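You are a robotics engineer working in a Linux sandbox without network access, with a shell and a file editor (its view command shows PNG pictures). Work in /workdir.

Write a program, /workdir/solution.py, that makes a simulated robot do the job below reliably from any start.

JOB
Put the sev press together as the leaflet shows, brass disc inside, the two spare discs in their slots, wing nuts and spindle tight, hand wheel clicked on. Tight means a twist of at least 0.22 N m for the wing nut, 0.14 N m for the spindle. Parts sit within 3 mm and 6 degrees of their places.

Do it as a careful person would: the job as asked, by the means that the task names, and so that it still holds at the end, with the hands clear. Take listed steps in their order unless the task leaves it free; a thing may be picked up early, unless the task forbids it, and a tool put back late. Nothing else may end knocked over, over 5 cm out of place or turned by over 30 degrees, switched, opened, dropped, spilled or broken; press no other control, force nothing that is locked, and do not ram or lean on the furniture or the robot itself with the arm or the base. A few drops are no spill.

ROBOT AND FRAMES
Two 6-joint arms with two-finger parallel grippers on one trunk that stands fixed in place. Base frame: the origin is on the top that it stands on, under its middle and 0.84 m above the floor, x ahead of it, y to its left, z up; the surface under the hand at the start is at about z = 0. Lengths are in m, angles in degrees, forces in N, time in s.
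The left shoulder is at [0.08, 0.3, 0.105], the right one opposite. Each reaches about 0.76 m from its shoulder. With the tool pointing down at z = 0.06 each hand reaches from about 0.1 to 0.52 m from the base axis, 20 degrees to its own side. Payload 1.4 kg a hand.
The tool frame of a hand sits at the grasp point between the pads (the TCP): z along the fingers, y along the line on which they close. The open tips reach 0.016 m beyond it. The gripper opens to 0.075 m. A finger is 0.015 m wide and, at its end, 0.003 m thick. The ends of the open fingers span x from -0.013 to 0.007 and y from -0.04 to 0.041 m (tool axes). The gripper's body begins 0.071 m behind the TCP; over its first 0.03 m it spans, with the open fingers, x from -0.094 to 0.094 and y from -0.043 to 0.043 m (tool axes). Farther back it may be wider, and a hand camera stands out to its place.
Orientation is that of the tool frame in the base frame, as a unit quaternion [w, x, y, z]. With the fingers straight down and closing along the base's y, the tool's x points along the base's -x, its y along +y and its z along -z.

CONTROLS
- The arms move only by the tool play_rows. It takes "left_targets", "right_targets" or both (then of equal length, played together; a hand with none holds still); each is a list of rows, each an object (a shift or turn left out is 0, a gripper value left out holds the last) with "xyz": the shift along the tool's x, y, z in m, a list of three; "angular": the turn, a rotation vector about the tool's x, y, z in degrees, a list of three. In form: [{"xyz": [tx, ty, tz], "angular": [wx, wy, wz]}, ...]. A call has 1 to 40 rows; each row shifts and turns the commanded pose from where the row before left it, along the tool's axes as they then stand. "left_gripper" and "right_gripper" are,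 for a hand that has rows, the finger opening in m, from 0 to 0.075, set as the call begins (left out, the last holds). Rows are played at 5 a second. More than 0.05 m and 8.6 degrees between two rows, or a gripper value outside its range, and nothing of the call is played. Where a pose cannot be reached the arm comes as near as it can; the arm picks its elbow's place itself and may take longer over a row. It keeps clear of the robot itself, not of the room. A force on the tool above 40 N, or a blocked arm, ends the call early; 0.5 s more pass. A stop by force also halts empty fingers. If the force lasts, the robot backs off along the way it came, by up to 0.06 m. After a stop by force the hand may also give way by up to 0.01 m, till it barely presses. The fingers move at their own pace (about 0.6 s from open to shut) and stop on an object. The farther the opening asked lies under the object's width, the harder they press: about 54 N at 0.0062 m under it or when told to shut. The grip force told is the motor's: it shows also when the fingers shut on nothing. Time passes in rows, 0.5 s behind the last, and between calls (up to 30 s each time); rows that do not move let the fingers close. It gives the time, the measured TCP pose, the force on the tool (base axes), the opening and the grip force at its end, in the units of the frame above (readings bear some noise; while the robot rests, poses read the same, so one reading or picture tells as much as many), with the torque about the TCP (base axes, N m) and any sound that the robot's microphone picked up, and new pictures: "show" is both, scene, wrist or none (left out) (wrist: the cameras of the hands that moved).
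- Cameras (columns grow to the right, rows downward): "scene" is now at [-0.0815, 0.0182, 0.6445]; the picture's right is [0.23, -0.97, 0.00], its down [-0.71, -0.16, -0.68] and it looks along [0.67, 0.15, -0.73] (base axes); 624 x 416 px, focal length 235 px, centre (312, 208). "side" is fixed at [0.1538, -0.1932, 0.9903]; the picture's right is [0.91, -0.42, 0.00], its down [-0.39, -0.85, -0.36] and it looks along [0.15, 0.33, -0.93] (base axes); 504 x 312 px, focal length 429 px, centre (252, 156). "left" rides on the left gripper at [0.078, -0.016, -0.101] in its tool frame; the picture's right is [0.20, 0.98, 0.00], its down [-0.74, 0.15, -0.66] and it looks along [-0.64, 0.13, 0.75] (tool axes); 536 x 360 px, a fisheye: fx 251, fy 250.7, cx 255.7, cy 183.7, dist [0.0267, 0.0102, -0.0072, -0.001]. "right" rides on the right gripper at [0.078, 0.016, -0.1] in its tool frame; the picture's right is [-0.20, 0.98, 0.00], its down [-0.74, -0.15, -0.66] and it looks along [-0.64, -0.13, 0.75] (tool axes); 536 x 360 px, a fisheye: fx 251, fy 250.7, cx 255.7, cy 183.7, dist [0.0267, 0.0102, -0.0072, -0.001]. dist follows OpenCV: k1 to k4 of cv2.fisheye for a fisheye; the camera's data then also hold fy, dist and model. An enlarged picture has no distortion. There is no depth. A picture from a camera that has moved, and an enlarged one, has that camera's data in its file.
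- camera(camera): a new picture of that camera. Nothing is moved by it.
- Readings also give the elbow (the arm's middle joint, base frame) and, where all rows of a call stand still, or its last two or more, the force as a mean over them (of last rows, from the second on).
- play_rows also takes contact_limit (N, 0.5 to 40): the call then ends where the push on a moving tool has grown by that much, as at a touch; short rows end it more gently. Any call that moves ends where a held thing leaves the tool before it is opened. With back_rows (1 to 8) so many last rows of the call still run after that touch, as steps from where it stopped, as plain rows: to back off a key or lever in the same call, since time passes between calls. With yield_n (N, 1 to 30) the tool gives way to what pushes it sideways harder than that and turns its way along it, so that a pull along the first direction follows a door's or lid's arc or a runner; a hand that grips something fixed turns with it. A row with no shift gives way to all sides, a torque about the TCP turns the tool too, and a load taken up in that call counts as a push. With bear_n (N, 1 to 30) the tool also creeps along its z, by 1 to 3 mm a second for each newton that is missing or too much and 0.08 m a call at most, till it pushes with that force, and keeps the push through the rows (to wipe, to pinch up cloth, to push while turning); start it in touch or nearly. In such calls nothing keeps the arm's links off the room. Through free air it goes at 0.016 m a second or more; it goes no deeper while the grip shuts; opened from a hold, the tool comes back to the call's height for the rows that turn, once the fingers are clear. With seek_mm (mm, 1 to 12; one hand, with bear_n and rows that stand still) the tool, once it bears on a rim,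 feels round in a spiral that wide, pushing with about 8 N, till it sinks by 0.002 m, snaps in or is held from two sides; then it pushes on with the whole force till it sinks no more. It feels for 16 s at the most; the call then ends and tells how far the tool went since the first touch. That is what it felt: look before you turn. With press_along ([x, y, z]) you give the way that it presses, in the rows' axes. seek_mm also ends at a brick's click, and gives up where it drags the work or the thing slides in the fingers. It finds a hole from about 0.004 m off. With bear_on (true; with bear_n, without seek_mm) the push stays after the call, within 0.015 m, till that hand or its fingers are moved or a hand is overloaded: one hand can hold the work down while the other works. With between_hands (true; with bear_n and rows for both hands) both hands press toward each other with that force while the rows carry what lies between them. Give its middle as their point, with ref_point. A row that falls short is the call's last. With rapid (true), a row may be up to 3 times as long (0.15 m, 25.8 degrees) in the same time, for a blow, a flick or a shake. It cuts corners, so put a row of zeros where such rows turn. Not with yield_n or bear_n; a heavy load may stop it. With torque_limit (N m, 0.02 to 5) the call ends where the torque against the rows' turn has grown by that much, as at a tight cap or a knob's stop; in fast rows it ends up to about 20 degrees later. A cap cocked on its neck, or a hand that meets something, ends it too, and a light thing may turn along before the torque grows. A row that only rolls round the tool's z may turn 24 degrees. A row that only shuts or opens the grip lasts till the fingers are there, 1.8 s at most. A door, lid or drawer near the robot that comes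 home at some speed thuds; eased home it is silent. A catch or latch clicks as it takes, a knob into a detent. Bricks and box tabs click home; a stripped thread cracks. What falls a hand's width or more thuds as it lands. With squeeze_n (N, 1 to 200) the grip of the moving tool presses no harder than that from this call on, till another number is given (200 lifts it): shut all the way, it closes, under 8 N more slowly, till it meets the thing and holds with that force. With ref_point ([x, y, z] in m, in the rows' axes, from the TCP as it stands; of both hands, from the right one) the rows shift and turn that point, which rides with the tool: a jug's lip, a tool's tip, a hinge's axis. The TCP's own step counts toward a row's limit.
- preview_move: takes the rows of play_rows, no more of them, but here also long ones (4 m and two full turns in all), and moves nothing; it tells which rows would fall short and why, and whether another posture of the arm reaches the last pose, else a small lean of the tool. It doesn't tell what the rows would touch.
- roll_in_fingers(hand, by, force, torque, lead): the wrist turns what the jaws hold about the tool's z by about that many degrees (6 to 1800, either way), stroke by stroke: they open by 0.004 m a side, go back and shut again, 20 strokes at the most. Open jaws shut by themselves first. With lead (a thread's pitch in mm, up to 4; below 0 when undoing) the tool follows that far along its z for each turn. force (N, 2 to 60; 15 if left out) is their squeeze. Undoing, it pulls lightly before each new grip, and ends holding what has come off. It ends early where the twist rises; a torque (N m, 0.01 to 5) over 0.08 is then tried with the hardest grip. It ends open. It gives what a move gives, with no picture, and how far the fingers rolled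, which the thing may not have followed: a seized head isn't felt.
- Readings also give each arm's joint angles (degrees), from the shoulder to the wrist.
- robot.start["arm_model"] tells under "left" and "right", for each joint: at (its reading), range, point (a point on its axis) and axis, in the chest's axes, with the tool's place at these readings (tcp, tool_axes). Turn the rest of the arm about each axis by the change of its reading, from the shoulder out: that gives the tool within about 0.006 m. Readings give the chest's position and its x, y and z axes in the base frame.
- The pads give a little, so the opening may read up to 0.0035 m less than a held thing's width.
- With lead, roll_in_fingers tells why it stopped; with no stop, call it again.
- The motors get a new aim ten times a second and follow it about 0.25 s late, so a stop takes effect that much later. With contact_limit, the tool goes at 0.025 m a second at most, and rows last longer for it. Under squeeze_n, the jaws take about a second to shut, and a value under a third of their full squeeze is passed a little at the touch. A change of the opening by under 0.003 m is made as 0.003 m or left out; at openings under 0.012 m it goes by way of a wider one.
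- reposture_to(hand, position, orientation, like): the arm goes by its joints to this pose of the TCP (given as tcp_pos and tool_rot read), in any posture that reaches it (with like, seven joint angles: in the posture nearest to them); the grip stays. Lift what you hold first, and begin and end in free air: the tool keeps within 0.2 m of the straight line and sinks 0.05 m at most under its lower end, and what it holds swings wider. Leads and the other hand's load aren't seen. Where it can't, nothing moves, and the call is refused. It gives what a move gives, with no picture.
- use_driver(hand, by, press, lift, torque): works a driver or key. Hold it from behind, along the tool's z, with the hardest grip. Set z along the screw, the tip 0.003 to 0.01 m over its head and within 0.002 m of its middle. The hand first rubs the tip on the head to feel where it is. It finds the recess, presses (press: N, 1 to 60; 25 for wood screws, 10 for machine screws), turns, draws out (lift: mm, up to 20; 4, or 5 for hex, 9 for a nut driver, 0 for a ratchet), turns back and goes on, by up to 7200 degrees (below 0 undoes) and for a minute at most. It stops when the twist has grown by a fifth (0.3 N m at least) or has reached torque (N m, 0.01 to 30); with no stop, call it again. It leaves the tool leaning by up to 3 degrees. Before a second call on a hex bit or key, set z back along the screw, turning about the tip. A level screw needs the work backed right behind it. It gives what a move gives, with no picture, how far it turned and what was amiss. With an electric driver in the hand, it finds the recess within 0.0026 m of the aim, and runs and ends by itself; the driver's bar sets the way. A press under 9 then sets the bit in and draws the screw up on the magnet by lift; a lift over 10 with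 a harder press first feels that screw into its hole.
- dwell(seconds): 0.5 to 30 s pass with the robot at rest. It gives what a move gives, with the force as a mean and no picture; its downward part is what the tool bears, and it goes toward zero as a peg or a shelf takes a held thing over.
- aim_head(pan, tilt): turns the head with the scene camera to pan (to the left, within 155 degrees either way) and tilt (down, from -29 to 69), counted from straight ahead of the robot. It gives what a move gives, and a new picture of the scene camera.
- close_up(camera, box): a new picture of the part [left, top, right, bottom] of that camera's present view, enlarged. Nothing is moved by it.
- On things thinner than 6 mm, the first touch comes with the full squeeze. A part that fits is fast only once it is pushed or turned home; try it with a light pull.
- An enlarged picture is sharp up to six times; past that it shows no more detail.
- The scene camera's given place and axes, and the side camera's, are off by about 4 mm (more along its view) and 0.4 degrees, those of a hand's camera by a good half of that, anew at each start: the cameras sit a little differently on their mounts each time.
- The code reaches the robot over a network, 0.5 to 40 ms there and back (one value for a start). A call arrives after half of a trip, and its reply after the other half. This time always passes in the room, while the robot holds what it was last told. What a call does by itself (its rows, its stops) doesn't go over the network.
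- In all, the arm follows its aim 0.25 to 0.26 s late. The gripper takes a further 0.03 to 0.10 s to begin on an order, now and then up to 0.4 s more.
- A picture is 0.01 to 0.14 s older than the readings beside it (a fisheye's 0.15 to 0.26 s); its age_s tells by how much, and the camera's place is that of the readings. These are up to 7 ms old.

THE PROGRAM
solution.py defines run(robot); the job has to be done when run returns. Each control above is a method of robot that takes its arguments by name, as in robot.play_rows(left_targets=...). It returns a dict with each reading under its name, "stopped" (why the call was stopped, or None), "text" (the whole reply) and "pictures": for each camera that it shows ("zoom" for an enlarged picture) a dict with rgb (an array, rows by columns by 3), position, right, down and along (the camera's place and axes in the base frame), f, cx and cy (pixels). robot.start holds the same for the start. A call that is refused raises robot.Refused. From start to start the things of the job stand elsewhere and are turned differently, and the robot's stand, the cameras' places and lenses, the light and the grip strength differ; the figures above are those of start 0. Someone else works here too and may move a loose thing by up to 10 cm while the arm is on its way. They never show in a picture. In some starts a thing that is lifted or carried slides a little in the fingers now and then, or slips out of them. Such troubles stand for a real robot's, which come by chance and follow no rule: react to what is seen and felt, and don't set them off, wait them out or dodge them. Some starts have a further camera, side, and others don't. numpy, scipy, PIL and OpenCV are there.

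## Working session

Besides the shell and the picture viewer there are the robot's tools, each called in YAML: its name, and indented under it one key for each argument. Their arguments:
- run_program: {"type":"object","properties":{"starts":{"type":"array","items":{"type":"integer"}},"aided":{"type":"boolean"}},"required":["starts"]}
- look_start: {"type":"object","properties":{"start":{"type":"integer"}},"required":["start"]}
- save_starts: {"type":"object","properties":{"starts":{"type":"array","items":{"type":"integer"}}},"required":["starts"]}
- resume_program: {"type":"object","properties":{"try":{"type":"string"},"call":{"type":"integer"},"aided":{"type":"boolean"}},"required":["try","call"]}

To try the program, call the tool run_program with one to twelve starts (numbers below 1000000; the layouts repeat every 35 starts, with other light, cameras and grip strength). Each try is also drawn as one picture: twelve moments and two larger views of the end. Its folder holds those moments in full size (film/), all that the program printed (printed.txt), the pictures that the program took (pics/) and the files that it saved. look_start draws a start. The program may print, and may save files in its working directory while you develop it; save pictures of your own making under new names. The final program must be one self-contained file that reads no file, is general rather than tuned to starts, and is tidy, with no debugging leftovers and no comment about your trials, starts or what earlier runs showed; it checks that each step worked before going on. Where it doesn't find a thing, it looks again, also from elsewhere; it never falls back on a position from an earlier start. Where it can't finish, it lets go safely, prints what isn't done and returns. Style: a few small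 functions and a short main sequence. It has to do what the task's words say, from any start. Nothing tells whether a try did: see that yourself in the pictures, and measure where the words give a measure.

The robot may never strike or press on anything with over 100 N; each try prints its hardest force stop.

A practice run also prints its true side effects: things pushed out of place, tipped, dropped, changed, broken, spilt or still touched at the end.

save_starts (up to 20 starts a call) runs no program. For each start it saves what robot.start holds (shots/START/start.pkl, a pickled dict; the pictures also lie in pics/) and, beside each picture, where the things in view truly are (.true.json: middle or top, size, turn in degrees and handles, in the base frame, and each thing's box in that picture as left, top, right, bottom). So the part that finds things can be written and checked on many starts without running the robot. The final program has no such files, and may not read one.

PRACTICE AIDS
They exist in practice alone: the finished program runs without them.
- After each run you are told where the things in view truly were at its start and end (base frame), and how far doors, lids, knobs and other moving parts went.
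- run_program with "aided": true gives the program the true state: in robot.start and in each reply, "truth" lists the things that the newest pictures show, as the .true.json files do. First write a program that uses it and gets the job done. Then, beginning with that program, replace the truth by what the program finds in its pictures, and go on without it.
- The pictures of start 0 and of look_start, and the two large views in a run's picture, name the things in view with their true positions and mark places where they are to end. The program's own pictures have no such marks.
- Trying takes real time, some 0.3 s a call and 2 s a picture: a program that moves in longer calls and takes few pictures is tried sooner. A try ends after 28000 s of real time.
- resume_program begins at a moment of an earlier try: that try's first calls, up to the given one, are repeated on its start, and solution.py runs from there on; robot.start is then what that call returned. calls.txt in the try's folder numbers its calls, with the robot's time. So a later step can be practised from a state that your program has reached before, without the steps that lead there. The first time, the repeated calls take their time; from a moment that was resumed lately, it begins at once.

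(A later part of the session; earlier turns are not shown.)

View /workdir/tmp/a.png

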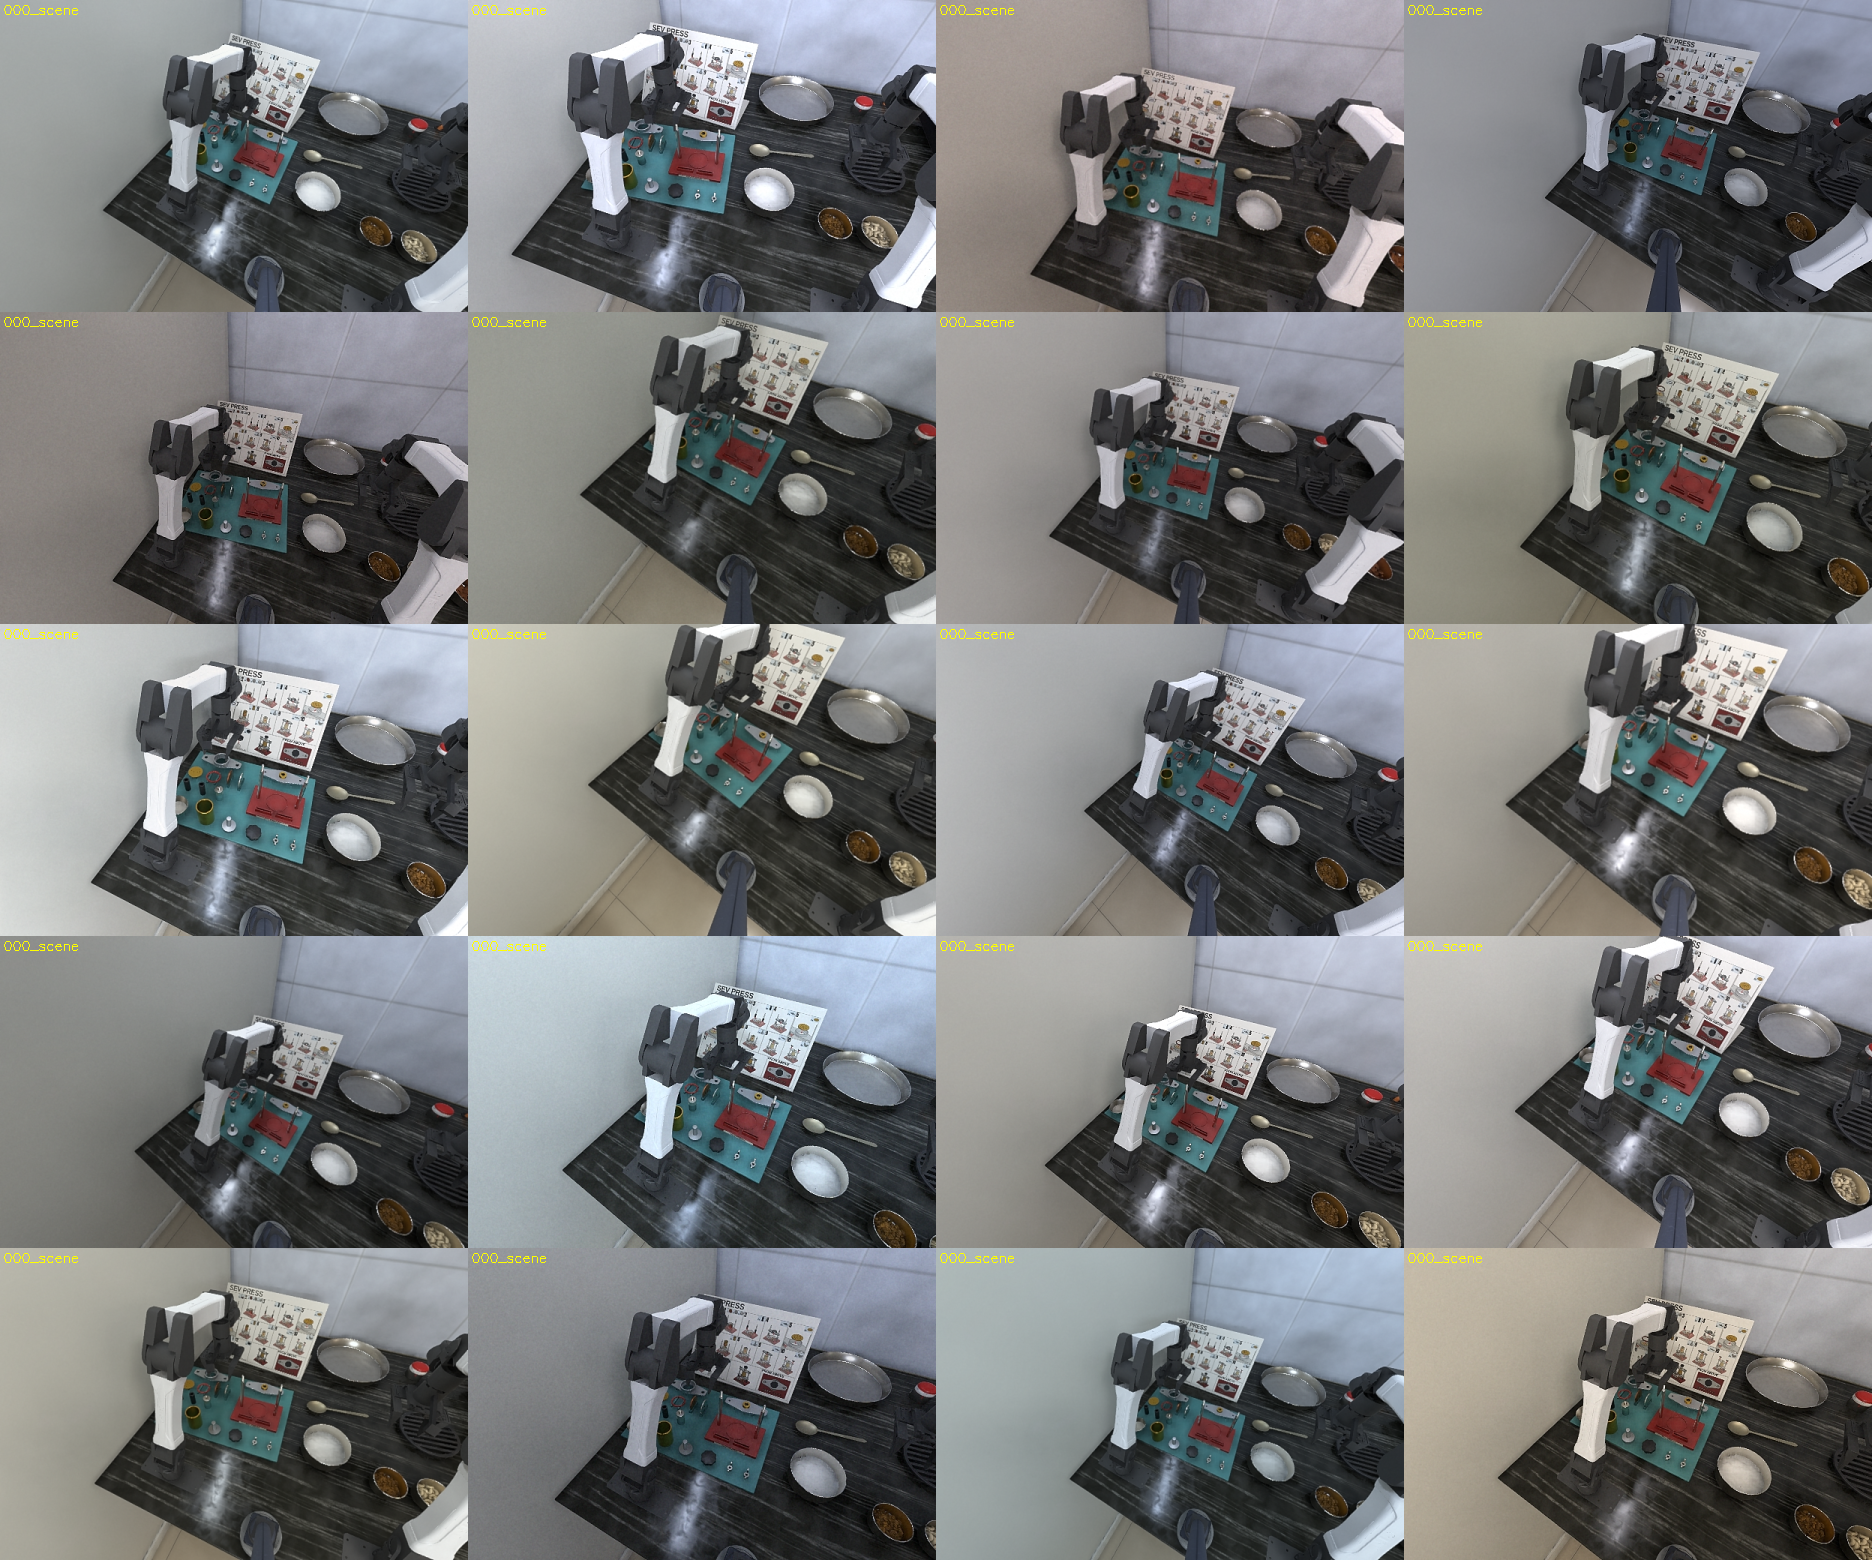

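View /workdir/tmp/b.png

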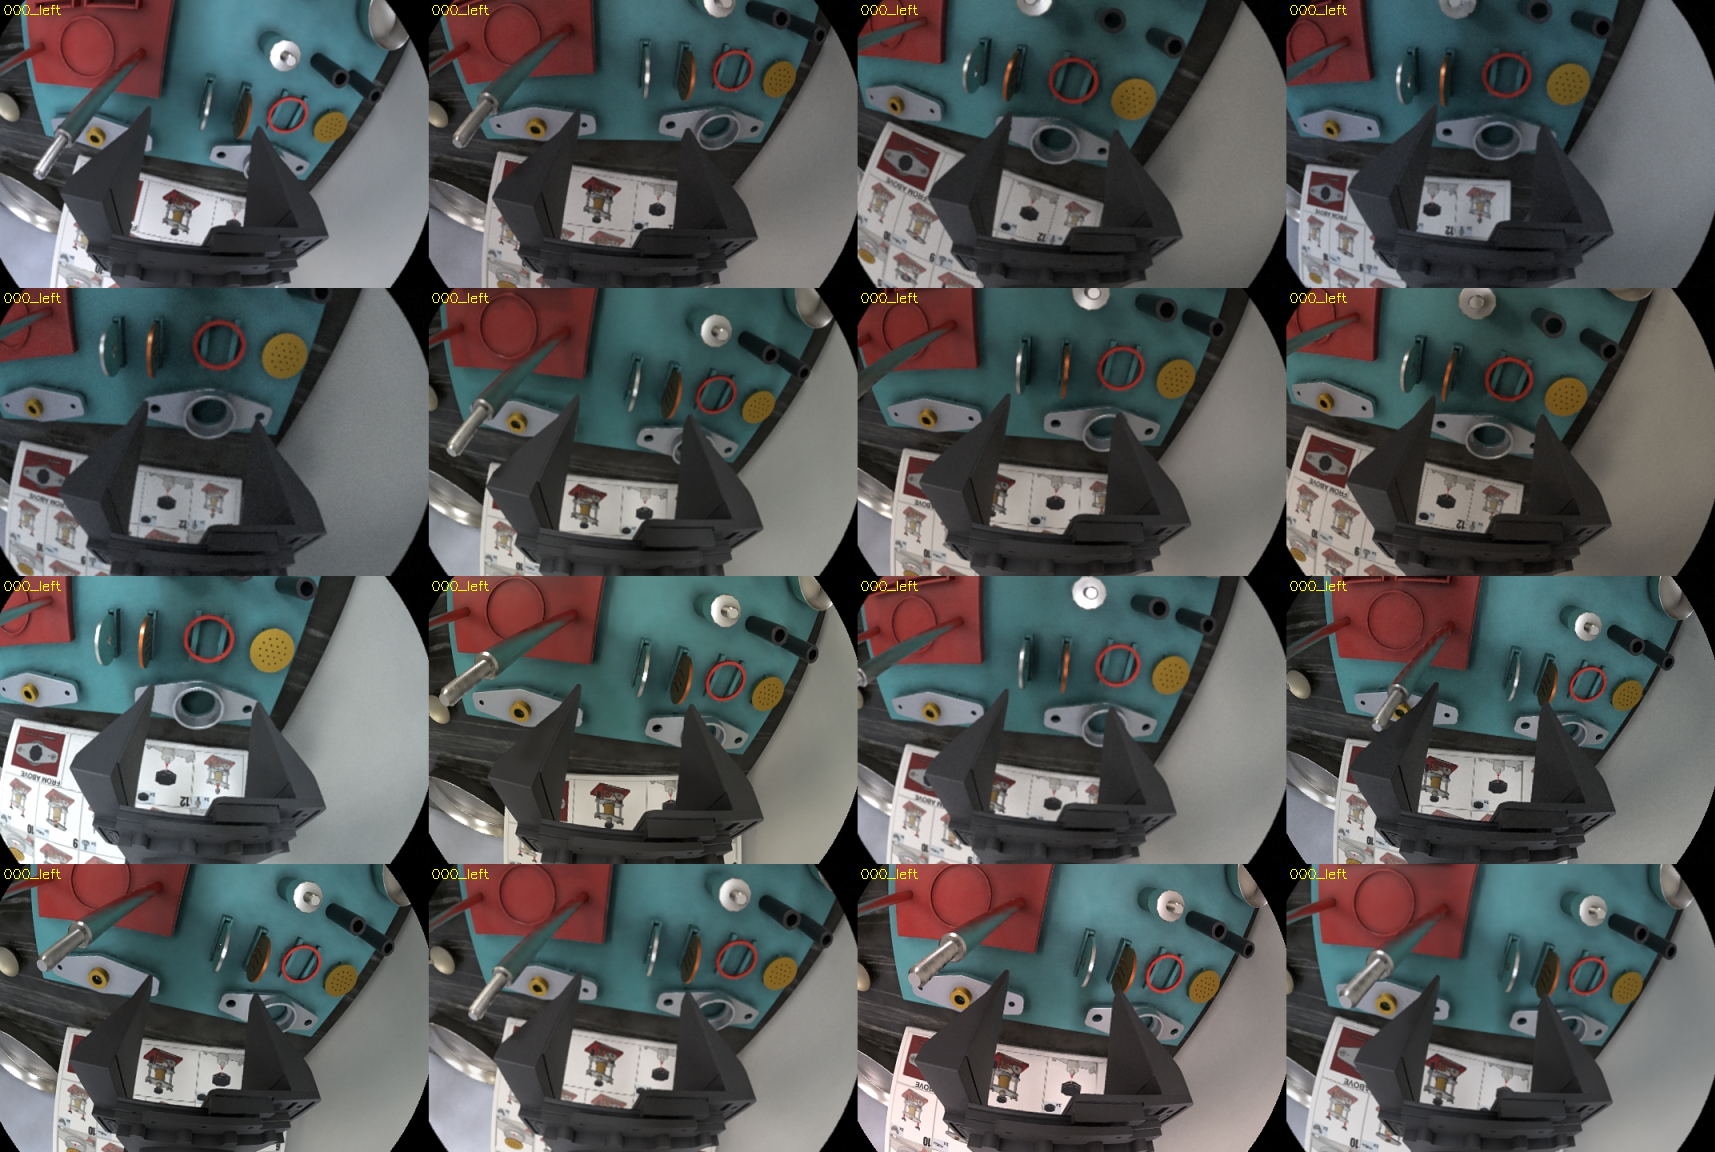

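```bash
cd /workdir; cat > kin.py <<'EOF'
import numpy as np, pickle, json
from scipy.spatial.transform import Rotation as Rot
np.set_printoptions(precision=4,suppress=True,linewidth=170)
class Arm:
    def __init__(s, start, side):
        m=start['arm_model'][side]; idx=[0,1,3,4,5,6]
        s.at=np.array(m['at'])[idx]; s.rng=np.array(m['range'])[idx]
        s.pt=np.array(m['point'])[idx]+start['chest position']; s.ax=np.array(m['axis'])[idx]
        s.ax/=np.linalg.norm(s.ax,axis=1)[:,None]
        s.T0=np.eye(4); s.T0[:3,:3]=Rot.from_matrix(np.array(m['tool_axes']).T).as_matrix(); s.T0[:3,3]=np.array(m['tcp'])+start['chest position']
    def fk(s,q,jac=False):
        T=np.eye(4); P=[];A=[]
        for p,a,d in zip(s.pt,s.ax,np.radians(q-s.at)):
            P.append(T[:3,:3]@p+T[:3,3]); A.append(T[:3,:3]@a)
            M=np.eye(4); M[:3,:3]=Rot.from_rotvec(a*d).as_matrix(); M[:3,3]=p-M[:3,:3]@p; T=T@M
        T=T@s.T0
        if not jac: return T
        P=np.array(P);A=np.array(A)
        return T,np.r_[np.cross(A,T[:3,3]-P).T,A.T],P
    def ik(s,G,q=None):
        q=s.at.copy() if q is None else np.array(q,float)
        for i in range(60):
            T,J,_=s.fk(q,True)
            e=np.r_[G[:3,3]-T[:3,3],Rot.from_matrix(G[:3,:3]@T[:3,:3].T).as_rotvec()]
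            if np.abs(e).max()<1e-6: break
            d=np.degrees(np.linalg.solve(J.T@J+1e-5*np.eye(6),J.T@e)); q+=d*min(1,20/np.abs(d).max())
        return q, np.abs(e).max()
    def margin(s,q): return np.minimum(q-s.rng[:,0],s.rng[:,1]-q)
DOWN=np.array([[-1,0,0],[0,1,0],[0,0,-1.]])
def pose(p,yaw=0,lean=0):
    T=np.eye(4); T[:3,3]=p; T[:3,:3]=Rot.from_euler('ZY',[yaw,-lean],degrees=True).as_matrix()@DOWN; return T
EOF
python3 - <<'EOF'
from kin import *
rel=[]
for s in range(35):
    t=json.load(open(f'shots/{s}/pics/000_scene.true.json'))['things']
    b=t[0]; a=np.radians(b['yaw']+90); R=np.array([[np.cos(a),np.sin(a),0],[-np.sin(a),np.cos(a),0],[0,0,1]])
    rel.append([R@(np.array(x['centre'])-[*b['centre'][:2],0]) for x in t])
rel=np.array(rel)*1000
for x,m,sd in zip(t,rel.mean(0),rel.std(0)): print(f"{x['name']:20s}",m.round(1),sd.round(1),x['size'],x['foot_top_z'])
st=pickle.load(open('shots/0/start.pkl','rb')); A=Arm(st,'left')
print('min lean needed; rows: z; cols radius')
rs=[0.15,0.2,0.25,0.3,0.35,0.4,0.45,0.5]
print('    ',rs)
for z in [0.02,0.06,0.1,0.14,0.16,0.18,0.2,0.22,0.24,0.26,0.28,0.3]:
    out=[]
    for r in rs:
        for lean in range(-30,90):
            q,e=A.ik(pose([0.06+r,0.3,z],0,lean))
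            if e<1e-4 and A.margin(q).min()>0: break
        out.append(lean)
    print(z,out)
EOF
```

```text
press base           [ 0.  0. 92.] [0. 0. 0.] [0.17, 0.115, 0.169] [0.008, 0.177]
catch bowl           [-111.9  294.9   21. ] [1.5 0.7 0. ] [0.072, 0.07, 0.027] [0.008, 0.035]
black spacer         [-26.9 300.   33. ] [1.6 0.4 0. ] [0.02, 0.019, 0.05] [0.008, 0.058]
black spacer         [-26.9 245.   33. ] [1.3 0.5 0. ] [0.02, 0.019, 0.05] [0.008, 0.058]
disc cradle          [123.  234.8  26. ] [1.2 0.8 0. ] [0.152, 0.06, 0.019] [0.016, 0.035]
brass sev disc       [ 45.1 305.   18. ] [1.5 0.6 0. ] [0.051, 0.051, 0.003] [0.016, 0.019]
steel star disc      [ 50. 135.  33.] [0.8 0.6 0. ] [0.051, 0.051, 0.003] [0.006, 0.061]
copper ribbon disc   [ 50. 175.  33.] [1.  0.6 0. ] [0.051, 0.051, 0.003] [0.006, 0.061]
red sealing ring     [ 45. 235.  18.] [1.2 0.6 0. ] [0.051, 0.051, 0.004] [0.016, 0.02]
brass barrel         [-111.9  195.    43. ] [1.1 0.7 0. ] [0.051, 0.051, 0.069] [0.008, 0.077]
piston               [-118.9  118.1   35. ] [0.7 0.7 0. ] [0.042, 0.042, 0.054] [0.008, 0.062]
top bridge           [123.1   5.   25. ] [0.3 0.7 0. ] [0.152, 0.052, 0.018] [0.016, 0.034]
wing nut             [-118.9  -25.    18. ] [0.4 0.7 0. ] [0.035, 0.015, 0.021] [0.008, 0.029]
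wing nut             [-119.  -75.   18.] [0.6 0.8 0. ] [0.035, 0.015, 0.021] [0.008, 0.029]
spindle              [-26.9 185.   39. ] [0.9 0.4 0. ] [0.028, 0.028, 0.061] [0.009, 0.07]
black hand wheel     [-119.   42.   20.] [0.4 0.7 0. ] [0.045, 0.045, 0.023] [0.008, 0.031]
min lean needed; rows: z; cols radius
     [0.15, 0.2, 0.25, 0.3, 0.35, 0.4, 0.45, 0.5]
0.02 [-30, -30, -30, -29, -20, -12, -3, 8]
0.06 [-30, -30, -29, -22, -15, -7, 2, 12]
0.1 [-29, -25, -20, -14, -8, -1, 6, 16]
0.14 [-12, -12, -10, -6, -1, 5, 12, 21]
0.16 [-3, -6, -4, -1, 3, 8, 15, 24]
0.18 [4, 1, 1, 3, 7, 12, 18, 27]
0.2 [11, 7, 6, 7, 11, 15, 21, 30]
0.22 [18, 12, 11, 12, 14, 19, 25, 33]
0.24 [24, 18, 16, 16, 18, 22, 28, 36]
0.26 [29, 23, 21, 21, 22, 26, 32, 40]
0.28 [34, 28, 25, 25, 26, 30, 35, 43]
0.3 [38, 33, 30, 29, 30, 34, 39, 47]
```

```bash
cd /workdir; cat > solution.py <<'EOF'
import sys, os, time; sys.path.insert(0,'/workdir')
import numpy as np, pickle
from kin import *
def T_of(r,h):
    T=np.eye(4); T[:3,3]=r[h+'_tcp_pos']; w,x,y,z=r[h+'_tool_rot']; T[:3,:3]=Rot.from_quat([x,y,z,w]).as_matrix(); return T
def rows_to(A,B,step=0.02,ang=6):
    rv=Rot.from_matrix(A[:3,:3].T@B[:3,:3]).as_rotvec()
    n=int(max(1,np.ceil(np.linalg.norm(B[:3,3]-A[:3,3])/step),np.ceil(np.degrees(np.linalg.norm(rv))/ang)))
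    d=(B[:3,3]-A[:3,3])/n; R=A[:3,:3]; out=[]
    for i in range(n):
        out.append({'xyz':(R.T@d).tolist(),'angular':np.degrees(rv/n).tolist()}); R=R@Rot.from_rotvec(rv/n).as_matrix()
    return out
def err(T,G): return np.r_[(T[:3,3]-G[:3,3])*1000,np.degrees(Rot.from_matrix(T[:3,:3]@G[:3,:3].T).as_rotvec())].round(2)
def run(robot):
    print(os.getcwd())
    r=robot.start; A=Arm(r,'left'); t0=time.time()
    def show(tag,r,G):
        q=np.array(r['left_joint angles'])[[0,1,3,4,5,6]]
        print(tag,r['time'],err(T_of(r,'left'),G),'q',q,'F',r['left_wrist_force'],r['left_wrist_torque'],r['stopped'] or '',[v for k,v in r.items() if 'reach' in k] or '',round(time.time()-t0,1))
    G=T_of(r,'left')
    for i in range(2):
        r=robot.play_rows(left_targets=[{}]*3); show('zero',r,G)
    G=pose([0.36,0.31,0.2],0,20)
    r=robot.play_rows(left_targets=rows_to(T_of(r,'left'),G)); show('move',r,G)
    r=robot.dwell(seconds=1); show('dwell',r,G)
    for i in range(2):
        r=robot.play_rows(left_targets=[{}]*3); show('zero',r,G)
    for ax in range(3):
        for sg in (1,-1):
            for i in range(6):
                d=np.zeros(3); d[ax]=sg*0.001
                r=robot.play_rows(left_targets=[{'xyz':(G[:3,:3].T@d).tolist()}]); show(f'step{ax}{sg:+d}',r,G)
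    for i in range(6):
        r=robot.play_rows(left_targets=rows_to(T_of(r,'left'),G)); show('corr',r,G)
    for G in (pose([0.36,0.31,0.12],0,20),pose([0.3,0.2,0.24],-20,25),pose([0.38,0.1,0.24],-30,30)):
        r=robot.play_rows(left_targets=rows_to(T_of(r,'left'),pose([0.33,0.3,0.24],0,25)))
        r=robot.play_rows(left_targets=rows_to(T_of(r,'left'),G)); show('move',r,G)
        for i in range(5):
            r=robot.play_rows(left_targets=rows_to(T_of(r,'left'),G)); show('corr',r,G)
        robot.camera(camera='left'); print(time.time()-t0)
    print(r['text'])
EOF
```

```text
(no output)
```

run_program:
  starts: [4]

```text
start 4: the program ran to its end; ended at 61 s after 72 calls; force stops 0; side effects: none; picture: runs/004_start4/film.png
truly, at the start (base frame, m): press base middle [0.368, 0.077, 0.092], turned -84.0 degrees; catch bowl middle [0.228, 0.36, 0.021], turned -84.0 degrees; black spacer middle [0.312, 0.373, 0.033], turned -84.0 degrees; black spacer middle [0.317, 0.318, 0.033], turned -84.0 degrees; disc cradle middle [0.467, 0.323, 0.026], turned -84.0 degrees; brass sev disc middle [0.383, 0.385, 0.018], turned -84.0 degrees; steel star disc middle [0.405, 0.216, 0.033], turned -174.0 degrees; copper ribbon disc middle [0.401, 0.256, 0.033], turned -174.0 degrees; red sealing ring middle [0.39, 0.315, 0.018], turned -84.0 degrees; brass barrel middle [0.238, 0.26, 0.043], turned -84.0 degrees; piston middle [0.238, 0.183, 0.035], turned -84.0 degrees; top bridge middle [0.49, 0.094, 0.025], turned -84.0 degrees; wing nut middle [0.252, 0.041, 0.018], turned 6.0 degrees; wing nut middle [0.257, -0.009, 0.018], turned 6.0 degrees; spindle middle [0.323, 0.259, 0.039], turned -84.0 degrees; black hand wheel middle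 [0.246, 0.107, 0.02], turned -84.0 degrees
truly, at the end (base frame, m): press base middle [0.368, 0.077, 0.092], turned -84.0 degrees; catch bowl middle [0.228, 0.36, 0.021], turned -84.0 degrees; black spacer middle [0.312, 0.373, 0.033], turned -84.0 degrees; black spacer middle [0.317, 0.318, 0.033], turned -84.0 degrees; disc cradle middle [0.467, 0.323, 0.026], turned -84.0 degrees; brass sev disc middle [0.383, 0.385, 0.018], turned -84.0 degrees; steel star disc middle [0.405, 0.216, 0.033], turned -174.0 degrees; copper ribbon disc middle [0.401, 0.256, 0.033], turned -174.0 degrees; red sealing ring middle [0.39, 0.315, 0.018], turned -84.0 degrees; brass barrel middle [0.238, 0.26, 0.043], turned -84.0 degrees; piston middle [0.238, 0.183, 0.035], turned -84.0 degrees; top bridge middle [0.49, 0.094, 0.025], turned -84.0 degrees; wing nut middle [0.252, 0.041, 0.018], turned 6.0 degrees; wing nut middle [0.257, -0.009, 0.018], turned 6.0 degrees; spindle middle [0.323, 0.259, 0.039], turned -84.0 degrees; black hand wheel middle [0.246, 0.107, 0.02], turned -84.0 degrees
  89.4  -1.7] F [2.3, 0.4, 1.0] [0.02, 0.05, -0.01]   24.9
25.554845571517944
move 49.0 [-1.7   0.5  -0.2  -0.21 -0.07  0.13] q [ 22.9 -10.9  88.3  77.5  91.2   2.9] F [0.0, 0.4, -1.1] [0.0, -0.01, 0.02]   27.7
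corr 49.7 [ 0.5  -0.2  -0.7   0.41 -0.04  0.05] q [ 23.3 -10.2  87.8  77.6  91.7   2.9] F [-0.7, 0.8, -2.3] [0.01, -0.06, 0.02]   28.1
corr 50.6 [-0.2  -0.6   0.7   0.06 -0.12 -0.04] q [ 23.2 -10.4  87.8  77.6  91.4   2.7] F [1.1, -0.5, 2.2] [0.06, 0.03, 0.04]   28.5
corr 51.3 [ 0.2   0.3  -0.5   0.01  0.26 -0.06] q [ 22.7 -10.3  87.9  77.6  91.    2.5] F [-0.4, -0.1, -0.1] [0.04, 0.01, -0.01]   28.9
corr 52.0 [ 0.1   0.2   0.   -0.01  0.15 -0.06] q [ 22.8 -10.3  87.8  77.7  91.1   2.5] F [-0.3, 0.2, 0.4] [0.04, 0.03, 0.01]   29.3
corr 52.8 [ 0.5   0.9   0.    0.17 -0.14 -0.02] q [ 22.9 -10.4  87.8  77.6  91.4   2.5] F [-1.1, 0.7, -1.9] [0.04, 0.0, 0.01]   29.7
30.36455488204956
move 57.4 [-1.    1.3   1.6  -0.3   0.08  0.26] q [32.1  9.8 69.  71.2 90.9  2.2] F [0.1, 0.2, -1.2] [0.03, -0.02, 0.01]   32.7
corr 58.1 [-0.4  -0.5   2.1  -0.31 -0.29 -0.06] q [32.4  9.8 69.  70.8 91.1  2. ] F [-1.1, -0.1, -0.3] [-0.02, 0.0, 0.0]   33.1
corr 59.0 [-0.3  -1.5  -0.1   0.08 -0.05 -0.35] q [32.5 10.1 69.  70.8 91.2  1.8] F [-1.7, 0.6, -2.7] [-0.02, -0.01, 0.02]   33.7
corr 59.7 [ 0.9  -0.4  -0.6   0.33  0.06  0.21] q [32.4 10.4 68.8 71.  91.5  2.2] F [-2.1, 1.7, -1.8] [-0.03, -0.01, -0.01]   34.1
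corr 60.4 [ 1.1   0.1  -1.1   0.06  0.1  -0.12] q [32.1 10.2 69.1 70.8 91.1  1.8] F [0.2, -1.4, -0.1] [-0.04, 0.0, 0.02]   34.6
corr 61.2 [-0.1  -0.8  -0.9   0.22  0.17 -0.2 ] q [32.4 10.3 69.  71.  91.1  1.8] F [2.5, -0.7, 2.3] [0.0, 0.04, -0.01]   35.0
35.61260509490967
time: 61.2
left_tcp_pos: [0.3799, 0.0992, 0.2391]
left_tool_rot: [0.248, 0.252, 0.933, -0.066]
left_wrist_force: [2.5, -0.7, 2.3]
left_wrist_torque: [0.0, 0.04, -0.01]
left_grip_width: 0.0751
left_grip_force: 0.1
left_joint angles: [32.4, 10.3, 0.0, 69.0, 71.0, 91.1, 1.8]
left_elbow: [0.1169, 0.2641, 0.365]
right_tcp_pos: [0.398, -0.2969, 0.1205]
right_tool_rot: [-0.015, -0.001, 1.0, 0.002]
right_wrist_force: [0.9, 0.8, 0.2]
right_wrist_torque: [-0.05, -0.01, 0.03]
right_grip_width: 0.0751
right_grip_force: 0.0
right_joint angles: [0.4, 26.4, 0.0, 73.3, 82.0, 89.8, 0.3]
right_elbow: [0.1968, -0.2989, 0.342]
left joints allow a turn about the tool's z of: [120.0, -120.0]
chest position: [-0.0001, 0.0, 0.1051]
chest axes: [[1.0, 0.0, 0.0], [0.0, 1.0, 0.0], [0.0, 0.0, 1.0]]
head pan, tilt: [29.6, 56.0]
```

```bash
cd /workdir; cat $(ls -d runs/* | tail -1)/printed.txt | cut -c1-200
```

```text
/workdir/runs/004_start4
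zero 1.2 [ 0.  -0.2  0.1  0.   0.   0. ] q [ 0.4 25.8 75.7 80.4 89.8  0.4] F [0.5, -0.8, 0.4] [0.0, -0.01, -0.01]   0.6
zero 2.3 [ 0.  -0.1  0.1  0.   0.   0. ] q [ 0.4 25.8 75.7 80.4 89.8  0.4] F [-0.4, 0.0, -0.2] [0.0, 0.01, 0.0]   1.2
move 3.8 [0.9  0.5  0.5  0.21 0.08 0.15] q [-2.  -0.2 87.3 73.1 89.5 -1.8] F [0.3, 0.2, 0.3] [0.03, 0.01, 0.02]   2.0
dwell 5.4 [1.   0.4  0.4  0.21 0.08 0.15] q [-1.9 -0.2 87.3 73.1 89.6 -1.8] F [0.3, -0.9, 1.0] [-0.01, 0.04, 0.0]   2.7
zero 6.5 [1.   0.5  0.4  0.21 0.08 0.15] q [-2.  -0.2 87.3 73.1 89.6 -1.8] F [0.6, 0.3, 0.3] [0.02, 0.0, 0.01]   3.4
zero 7.6 [0.9  0.5  0.4  0.21 0.19 0.15] q [-2.  -0.2 87.3 73.1 89.6 -1.8] F [0.1, 0.9, -0.2] [-0.02, 0.04, -0.02]   4.0
step0+1 8.4 [1.   0.3  0.4  0.23 0.19 0.04] q [-1.9 -0.2 87.3 73.1 89.6 -1.8] F [-0.7, 0.9, 0.6] [0.02, 0.0, 0.0]   4.3
step0+1 9.1 [1.3  0.5  0.3  0.21 0.19 0.15] q [-1.9 -0.1 87.2 73.1 89.6 -1.8] F [-0.8, -0.1, 0.4] [-0.02, -0.03, 0.0]   4.7
step0+1 9.8 [1.7  0.   0.5  0.23 0.19 0.04] q [-1.9  0.  87.1 73.1 89.6 -1.8] F [-1.3, 0.2, -0.9] [-0.01, -0.01, 0.0]   5.1
step0+1 10.6 [ 2.2  -0.2   0.4   0.23  0.19  0.04] q [-1.8  0.1 87.  73.1 89.6 -1.8] F [-1.6, -0.5, -0.2] [-0.01, 0.05, -0.01]   5.5
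step0+1 11.3 [ 3.6  -0.1   0.3   0.23  0.19  0.04] q [-1.9  0.5 86.6 73.1 89.6 -1.8] F [-0.5, -0.9, -1.3] [-0.01, 0.02, -0.03]   6.0
step0+1 12.0 [4.8  0.   0.1  0.23 0.3  0.04] q [-1.9  0.8 86.4 73.1 89.6 -1.8] F [-0.8, 0.6, -1.2] [0.0, 0.02, 0.03]   6.4
step0-1 12.8 [4.7  0.   0.1  0.23 0.3  0.04] q [-1.9  0.8 86.4 73.1 89.6 -1.8] F [0.4, -1.0, 0.1] [-0.03, -0.03, 0.0]   6.7
step0-1 13.5 [4.7  0.   0.1  0.23 0.3  0.04] q [-1.9  0.8 86.4 73.1 89.6 -1.8] F [-0.3, 0.0, -0.2] [-0.01, 0.04, -0.04]   7.1
step0-1 14.2 [ 4.4   0.3  -0.4   0.23  0.3   0.04] q [-1.9  0.7 86.5 73.1 89.6 -1.8] F [0.2, -0.3, -0.3] [-0.02, 0.01, -0.01]   7.5
step0-1 15.0 [3.4  0.4  0.4  0.23 0.19 0.04] q [-1.9  0.4 86.7 73.1 89.6 -1.8] F [1.9, 0.2, 0.8] [0.01, 0.03, -0.02]   7.9
step0-1 15.7 [ 1.8   0.2  -0.1   0.23  0.3   0.04] q [-1.9  0.1 87.  73.1 89.6 -1.8] F [0.1, 1.0, 1.8] [0.0, -0.04, -0.02]   8.3
step0-1 16.5 [ 0.    0.2  -0.5   0.23  0.42  0.04] q [-1.9 -0.2 87.5 73.1 89.6 -1.8] F [0.3, 0.5, 0.9] [0.0, 0.03, -0.02]   8.8
step1+1 17.2 [ 0.    0.2  -0.5   0.23  0.42  0.04] q [-1.9 -0.2 87.5 73.1 89.6 -1.8] F [0.5, -0.4, 0.8] [-0.06, 0.01, 0.01]   9.1
step1+1 17.9 [-0.5   1.6  -0.9   0.34  0.55  0.06] q [-2.2 -0.2 87.6 73.1 89.5 -2. ] F [0.8, -0.7, 0.9] [0.0, 0.0, 0.0]   9.6
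step1+1 18.7 [-0.3   2.7  -0.8   0.32  0.55  0.17] q [-2.4 -0.2 87.5 73.1 89.5 -2.2] F [0.5, 0.1, -0.7] [0.0, 0.02, 0.0]   9.9
step1+1 19.4 [-0.3   4.   -0.8   0.32  0.55  0.17] q [-2.6 -0.2 87.5 73.1 89.4 -2.4] F [-2.1, -1.3, -1.1] [0.01, -0.01, 0.03]   10.4
step1+1 20.1 [-0.4   4.8  -0.7   0.32  0.55  0.17] q [-2.8 -0.2 87.5 73.1 89.4 -2.6] F [0.5, -0.8, 0.2] [-0.01, 0.0, 0.02]   10.8
step1+1 20.9 [-0.4   6.2  -1.    0.32  0.42  0.17] q [-3.1 -0.2 87.5 73.1 89.3 -2.8] F [-0.2, -0.4, -0.6] [-0.03, -0.01, 0.0]   11.2
step1-1 21.6 [-0.4   5.9  -1.    0.23  0.42  0.04] q [-3.  -0.2 87.5 73.1 89.3 -2.8] F [-0.2, -0.7, 0.0] [0.0, -0.01, 0.01]   11.7
step1-1 22.4 [-0.5   5.1  -0.7   0.23  0.42  0.04] q [-2.9 -0.2 87.5 73.1 89.4 -2.7] F [-0.2, -0.2, -0.9] [-0.02, -0.01, 0.02]   12.1
step1-1 23.1 [-0.2   3.6  -0.8   0.23  0.42  0.04] q [-2.6 -0.2 87.5 73.1 89.4 -2.4] F [-3.2, 0.7, -1.5] [0.0, 0.02, -0.02]   12.5
step1-1 23.8 [-0.4   2.2  -0.5   0.23  0.42  0.04] q [-2.3 -0.2 87.5 73.1 89.4 -2.2] F [-0.1, 0.2, 1.1] [0.0, -0.01, -0.01]   12.9
step1-1 24.6 [-0.4   2.2  -0.5   0.23  0.42  0.04] q [-2.4 -0.2 87.5 73.1 89.4 -2.2] F [0.3, 1.0, 0.8] [0.03, 0.01, -0.02]   13.3
step1-1 25.3 [-0.3   0.3  -0.5   0.11  0.42  0.02] q [-2.  -0.2 87.5 73.1 89.4 -2. ] F [-0.2, -0.7, 0.5] [0.0, -0.01, -0.01]   13.6
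step2+1 26.0 [-0.2   0.    0.3   0.11  0.3   0.02] q [-2.  -0.2 87.3 73.3 89.4 -1.9] F [0.5, 1.1, 0.7] [0.02, -0.01, 0.01]   14.0
step2+1 26.8 [-0.4   0.1   1.5   0.11  0.3   0.02] q [-2.  -0.2 87.  73.5 89.4 -1.9] F [0.2, -0.7, -0.8] [0.04, 0.0, -0.03]   14.5
step2+1 27.5 [-0.5   0.2   2.6   0.11  0.3   0.02] q [-2.  -0.2 86.7 73.7 89.4 -1.9] F [0.0, -0.3, -0.7] [0.02, 0.02, -0.02]   14.9
step2+1 28.2 [ 0.1  -0.2   4.8   0.11 -0.04  0.02] q [-1.9 -0.1 86.2 74.  89.4 -1.8] F [1.4, 0.3, 2.1] [-0.02, 0.03, -0.01]   15.3
step2+1 29.0 [0.1  0.1  4.7  0.   0.08 0.  ] q [-2.  -0.1 86.2 74.  89.4 -1.9] F [0.2, 0.0, 0.0] [-0.02, 0.01, 0.0]   15.7
step2+1 29.7 [-0.3  -0.2   6.    0.11  0.08  0.02] q [-1.9 -0.1 85.9 74.3 89.4 -1.8] F [-0.7, 0.0, -1.8] [-0.03, -0.04, -0.03]   16.1
step2-1 30.4 [-0.2  -0.1   5.8   0.    0.08  0.  ] q [-2.  -0.1 85.9 74.3 89.4 -1.8] F [-1.0, 0.8, 0.0] [0.01, 0.0, -0.04]   16.5
step2-1 31.2 [ 0.4   0.    5.9   0.11 -0.04  0.02] q [-2.  -0.1 85.9 74.1 89.4 -1.9] F [0.0, 0.1, 0.8] [-0.02, 0.01, -0.02]   16.9
step2-1 31.9 [ 0.3   0.4   3.5  -0.02  0.08  0.11] q [-2.1 -0.1 86.5 73.8 89.4 -1.9] F [1.7, 0.7, 0.4] [0.0, 0.0, 0.05]   17.5
step2-1 32.6 [ 0.3   0.3   2.3  -0.02  0.19  0.11] q [-2.  -0.1 86.7 73.6 89.4 -1.9] F [0.3, 0.3, 0.8] [-0.04, 0.05, 0.01]   17.9
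step2-1 33.4 [ 0.1   0.2   0.7  -0.02  0.3   0.11] q [-2.  -0.1 87.1 73.4 89.4 -1.9] F [0.9, -1.1, 0.6] [0.0, 0.02, -0.02]   18.3
step2-1 34.1 [-0.3 -0.2  0.3  0.   0.3  0. ] q [-2.  -0.3 87.4 73.2 89.4 -1.9] F [-0.9, -0.5, 0.8] [0.0, 0.06, 0.02]   18.7
corr 34.9 [ 0.2   0.3  -0.2  -0.13 -0.04  0.09] q [-2.2 -0.6 87.9 72.6 89.2 -1.9] F [0.5, -0.3, -0.2] [0.05, 0.0, 0.0]   19.1
corr 35.6 [ 0.2   0.3  -0.2  -0.13 -0.04  0.09] q [-2.1 -0.6 87.9 72.6 89.2 -1.9] F [0.7, -0.9, 1.1] [0.01, 0.03, 0.03]   19.5
corr 36.3 [ 0.3   0.5  -0.4   0.09 -0.17  0.13] q [-2.1 -0.7 88.1 72.4 89.4 -1.9] F [-1.9, 0.5, -2.0] [0.02, -0.04, 0.02]   19.9
corr 37.1 [-0.1   0.1  -0.4   0.15 -0.15 -0.21] q [-2.  -0.7 88.1 72.5 89.3 -2.2] F [-0.2, 0.0, -1.1] [0.03, -0.03, 0.02]   20.4
corr 37.8 [ 0.1  -0.4   0.    0.15 -0.17 -0.21] q [-1.9 -0.7 87.9 72.6 89.4 -2. ] F [-0.3, -0.5, -0.2] [-0.03, -0.01, -0.01]   20.8
corr 38.5 [-0.7  -0.6   0.8  -0.04  0.08  0.23] q [-1.9 -0.5 87.5 73.1 89.4 -1.6] F [-1.9, -0.7, -0.9] [-0.03, 0.03, 0.01]   21.2
move 41.6 [-0.4   0.2   2.8   0.13 -0.51 -0.09] q [ -2.   -3.3 108.3  54.6  89.4  -2. ] F [-1.9, -0.5, -0.9] [0.03, -0.02, 0.02]   22.9
corr 42.4 [-0.3  -0.2   0.3   0.15 -0.39 -0.21] q [ -1.9  -3.2 108.8  54.   89.4  -1.9] F [0.7, 0.3, 0.2] [0.04, 0.01, 0.01]   23.4
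corr 43.1 [-0.3  -0.2  -2.1   0.13  0.66 -0.09] q [ -1.9  -2.2 108.1  54.8  89.4  -1.9] F [-1.2, 0.3, -0.6] [0.01, -0.03, -0.06]   23.7
corr 43.8 [ 0.7   0.3  -1.3  -0.15  0.3   0.21] q [ -2.1  -2.3 108.1  54.6  89.2  -1.8] F [-0.4, -0.7, -0.9] [-0.03, -0.02, 0.02]   24.2
corr 44.6 [-0.3   0.1   0.2  -0.15  0.3   0.21] q [ -2.1  -2.6 108.1  54.8  89.2  -1.8] F [0.6, -0.3, 0.0] [-0.02, -0.05, 0.0]   24.5
corr 45.3 [ 1.   -0.2   1.4  -0.02 -0.51  0.11] q [ -1.9  -3.  108.3  54.2  89.4  -1.7] F [2.3, 0.4, 1.0] [0.02, 0.05, -0.01]   24.9
25.554845571517944
move 49.0 [-1.7   0.5  -0.2  -0.21 -0.07  0.13] q [ 22.9 -10.9  88.3  77.5  91.2   2.9] F [0.0, 0.4, -1.1] [0.0, -0.01, 0.02]   27.7
corr 49.7 [ 0.5  -0.2  -0.7   0.41 -0.04  0.05] q [ 23.3 -10.2  87.8  77.6  91.7   2.9] F [-0.7, 0.8, -2.3] [0.01, -0.06, 0.02]   28.1
corr 50.6 [-0.2  -0.6   0.7   0.06 -0.12 -0.04] q [ 23.2 -10.4  87.8  77.6  91.4   2.7] F [1.1, -0.5, 2.2] [0.06, 0.03, 0.04]   28.5
corr 51.3 [ 0.2   0.3  -0.5   0.01  0.26 -0.06] q [ 22.7 -10.3  87.9  77.6  91.    2.5] F [-0.4, -0.1, -0.1] [0.04, 0.01, -0.01]   28.9
corr 52.0 [ 0.1   0.2   0.   -0.01  0.15 -0.06] q [ 22.8 -10.3  87.8  77.7  91.1   2.5] F [-0.3, 0.2, 0.4] [0.04, 0.03, 0.01]   29.3
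corr 52.8 [ 0.5   0.9   0.    0.17 -0.14 -0.02] q [ 22.9 -10.4  87.8  77.6  91.4   2.5] F [-1.1, 0.7, -1.9] [0.04, 0.0, 0.01]   29.7
30.36455488204956
move 57.4 [-1.    1.3   1.6  -0.3   0.08  0.26] q [32.1  9.8 69.  71.2 90.9  2.2] F [0.1, 0.2, -1.2] [0.03, -0.02, 0.01]   32.7
corr 58.1 [-0.4  -0.5   2.1  -0.31 -0.29 -0.06] q [32.4  9.8 69.  70.8 91.1  2. ] F [-1.1, -0.1, -0.3] [-0.02, 0.0, 0.0]   33.1
corr 59.0 [-0.3  -1.5  -0.1   0.08 -0.05 -0.35] q [32.5 10.1 69.  70.8 91.2  1.8] F [-1.7, 0.6, -2.7] [-0.02, -0.01, 0.02]   33.7
corr 59.7 [ 0.9  -0.4  -0.6   0.33  0.06  0.21] q [32.4 10.4 68.8 71.  91.5  2.2] F [-2.1, 1.7, -1.8] [-0.03, -0.01, -0.01]   34.1
corr 60.4 [ 1.1   0.1  -1.1   0.06  0.1  -0.12] q [32.1 10.2 69.1 70.8 91.1  1.8] F [0.2, -1.4, -0.1] [-0.04, 0.0, 0.02]   34.6
corr 61.2 [-0.1  -0.8  -0.9   0.22  0.17 -0.2 ] q [32.4 10.3 69.  71.  91.1  1.8] F [2.5, -0.7, 2.3] [0.0, 0.04, -0.01]   35.0
35.61260509490967
time: 61.2
left_tcp_pos: [0.3799, 0.0992, 0.2391]
left_tool_rot: [0.248, 0.252, 0.933, -0.066]
left_wrist_force: [2.5, -0.7, 2.3]
left_wrist_torque: [0.0, 0.04, -0.01]
left_grip_width: 0.0751
left_grip_force: 0.1
left_joint angles: [32.4, 10.3, 0.0, 69.0, 71.0, 91.1, 1.8]
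left_elbow: [0.1169, 0.2641, 0.365]
right_tcp_pos: [0.398, -0.2969, 0.1205]
right_tool_rot: [-0.015, -0.001, 1.0, 0.002]
right_wrist_force: [0.9, 0.8, 0.2]
right_wrist_torque: [-0.05, -0.01, 0.03]
right_grip_width: 0.0751
right_grip_force: 0.0
right_joint angles: [0.4, 26.4, 0.0, 73.3, 82.0, 89.8, 0.3]
right_elbow: [0.1968, -0.2989, 0.342]
left joints allow a turn about the tool's z of: [120.0, -120.0]
chest position: [-0.0001, 0.0, 0.1051]
chest axes: [[1.0, 0.0, 0.0], [0.0, 1.0, 0.0], [0.0, 0.0, 1.0]]
head pan, tilt: [29.6, 56.0]
```

```bash
cd /workdir; cat > dev.py <<'EOF'
import numpy as np, pickle, cv2, time
from kin import *
def T_of(r,h):
    T=np.eye(4); T[:3,3]=r[h+'_tcp_pos']; w,x,y,z=r[h+'_tool_rot']; T[:3,:3]=Rot.from_quat([x,y,z,w]).as_matrix(); return T
def rows_to(A,B,step=0.03,ang=7):
    rv=Rot.from_matrix(A[:3,:3].T@B[:3,:3]).as_rotvec()
    n=int(max(1,np.ceil(np.linalg.norm(B[:3,3]-A[:3,3])/step),np.ceil(np.degrees(np.linalg.norm(rv))/ang)))
    d=(B[:3,3]-A[:3,3])/n; R=A[:3,:3]; out=[]
    for i in range(n):
        out.append({'xyz':(R.T@d).tolist(),'angular':np.degrees(rv/n).tolist()}); R=R@Rot.from_rotvec(rv/n).as_matrix()
    return out
def err(T,G): return np.r_[(T[:3,3]-G[:3,3])*1000,np.degrees(Rot.from_matrix(T[:3,:3]@G[:3,:3].T).as_rotvec())].round(2)
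def camT(p):
    T=np.eye(4); T[:3,:3]=Rot.from_matrix(np.array([p['right'],p['down'],p['along']]).T).as_matrix(); T[:3,3]=p['position']; return T
def proj(p,P,T=None):
    T=camT(p) if T is None else T
    c=(np.atleast_2d(P)-T[:3,3])@T[:3,:3]
    if p.get('model')=='fisheye':
        r=np.hypot(c[:,0],c[:,1])+1e-12; th=np.arctan2(r,c[:,2]); k=p['dist']
        d=th*(1+k[0]*th**2+k[1]*th**4+k[2]*th**6+k[3]*th**8)/r
    else: d=1/c[:,2]
    return np.c_[p['f']*d*c[:,0]+p['cx'],p.get('fy',p['f'])*d*c[:,1]+p['cy']]
class Rec:
    def __init__(s,robot): s.robot=robot; s.r=robot.start; s.log=[]; s.full=dict(robot.start['pictures'])
    def note(s,tag,cam,p,**k):
        s.log.append(dict(tag=tag,cam=cam,pic=p,r={a:b for a,b in s.r.items() if a not in('pictures',)},**k))
    def move(s,h,G,**k):
        s.r=s.robot.play_rows(**{h+'_targets':rows_to(T_of(s.r,h),G)+[{}]},**k)
        e=err(T_of(s.r,h),G)
        if s.r['stopped'] or np.abs(e).max()>4: print('move',h,G[:3,3],e,s.r['stopped'],[v for k,v in s.r.items() if 'reach' in k])
    def snap(s,cam,tag=''):
        p=s.robot.camera(camera=cam)['pictures'][cam]; s.full[cam]=p; s.note(tag,cam,p); return p
    def zoom(s,cam,P,half,tag=''):
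        p=s.full[cam]; u,v=proj(p,P)[0]; H,W=p['rgb'].shape[:2]; hv=half*H/W if cam in('scene','side') else half
        u=np.clip(u,half,W-half); v=np.clip(v,hv,H-hv)
        z=s.robot.close_up(camera=cam,box=[int(u-half),int(v-hv),int(u+half),int(v+hv)])['pictures']['zoom']; s.note(tag,cam,z); return z
    def save(s): pickle.dump(dict(start={k:v for k,v in s.robot.start.items() if k!='pictures'},log=s.log),open('log.pkl','wb'))
def matT(truth):
    b=[t for t in truth if t['name']=='press base'][0]; T=np.eye(4); T[:2,3]=b['centre'][:2]; T[:3,:3]=Rot.from_euler('z',b['yaw']+90,degrees=True).as_matrix(); return T
def at(M,*p): return (M@np.r_[np.array(p)/1000,1])[:3]
EOF
cat > solution.py <<'EOF'
import sys; sys.path.insert(0,'/workdir')
from dev import *
def run(robot):
    R=Rec(robot); M=matT(robot.start['truth'])
    P=dict(bowl=(-112,295,25),sp1=(-27,300,35),sp2=(-27,245,35),cradle=(123,235,26),brass=(45,305,18),steel=(50,155,33),ring=(45,235,18),barrel=(-112,195,45),piston=(-119,118,35),bridge=(123,5,25),nut=(-119,-50,18),spindle=(-27,185,40),wheel=(-119,42,20),slots=(-40,0,25),postL=(10,60,165),postR=(10,-60,165),seat=(10,0,20))
    R.move('left',pose([0.33,0.33,0.22],0,20)); R.move('left',pose([0.2,0.45,0.3],40,40))
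    for c in('scene','side'):
        R.snap(c); R.zoom(c,at(M,0,120,30),110,'all')
        for n in P: R.zoom(c,at(M,*P[n]),45 if c=='scene' else 42,n)
    R.move('left',pose([0.3,0.3,0.2],0,12))
    views=[((0,250,140),0,0,['sp1','sp2','ring','brass','spindle','steel']),((-80,240,150),0,0,['bowl','barrel','spindle']),((60,220,120),0,0,['cradle','ring','steel']),((-80,220,150),0,0,[]),
           ((-100,90,120),-30,0,['piston','wheel','slots']),((-110,-10,100),-40,0,['nut','wheel','slots']),((-70,0,160),-20,20,['postL','postR','seat']),((-70,0,220),-20,20,['postL','postR','seat','bridge'])]
    for p,yaw,lean,names in views:
        R.move('left',pose(at(M,*p),yaw,lean)); R.snap('left')
        for n in names: R.zoom('left',at(M,*P[n]),75,n)
    R.move('left',pose([0.25,0.35,0.24],0,22))
    R.move('right',pose([0.33,-0.2,0.2],30,20))
    for p,yaw,lean,names in [((0,-160,150),70,35,['postL','postR','seat','bridge']),((-40,-160,70),70,40,['slots','seat','nut']),((90,-130,110),70,30,['bridge','seat'])]:
        R.move('right',pose(at(M,*p),yaw,lean)); R.snap('right')
        for n in names: R.zoom('right',at(M,*P[n]),75,n)
    R.save()
EOF
```

```text
(no output)
```

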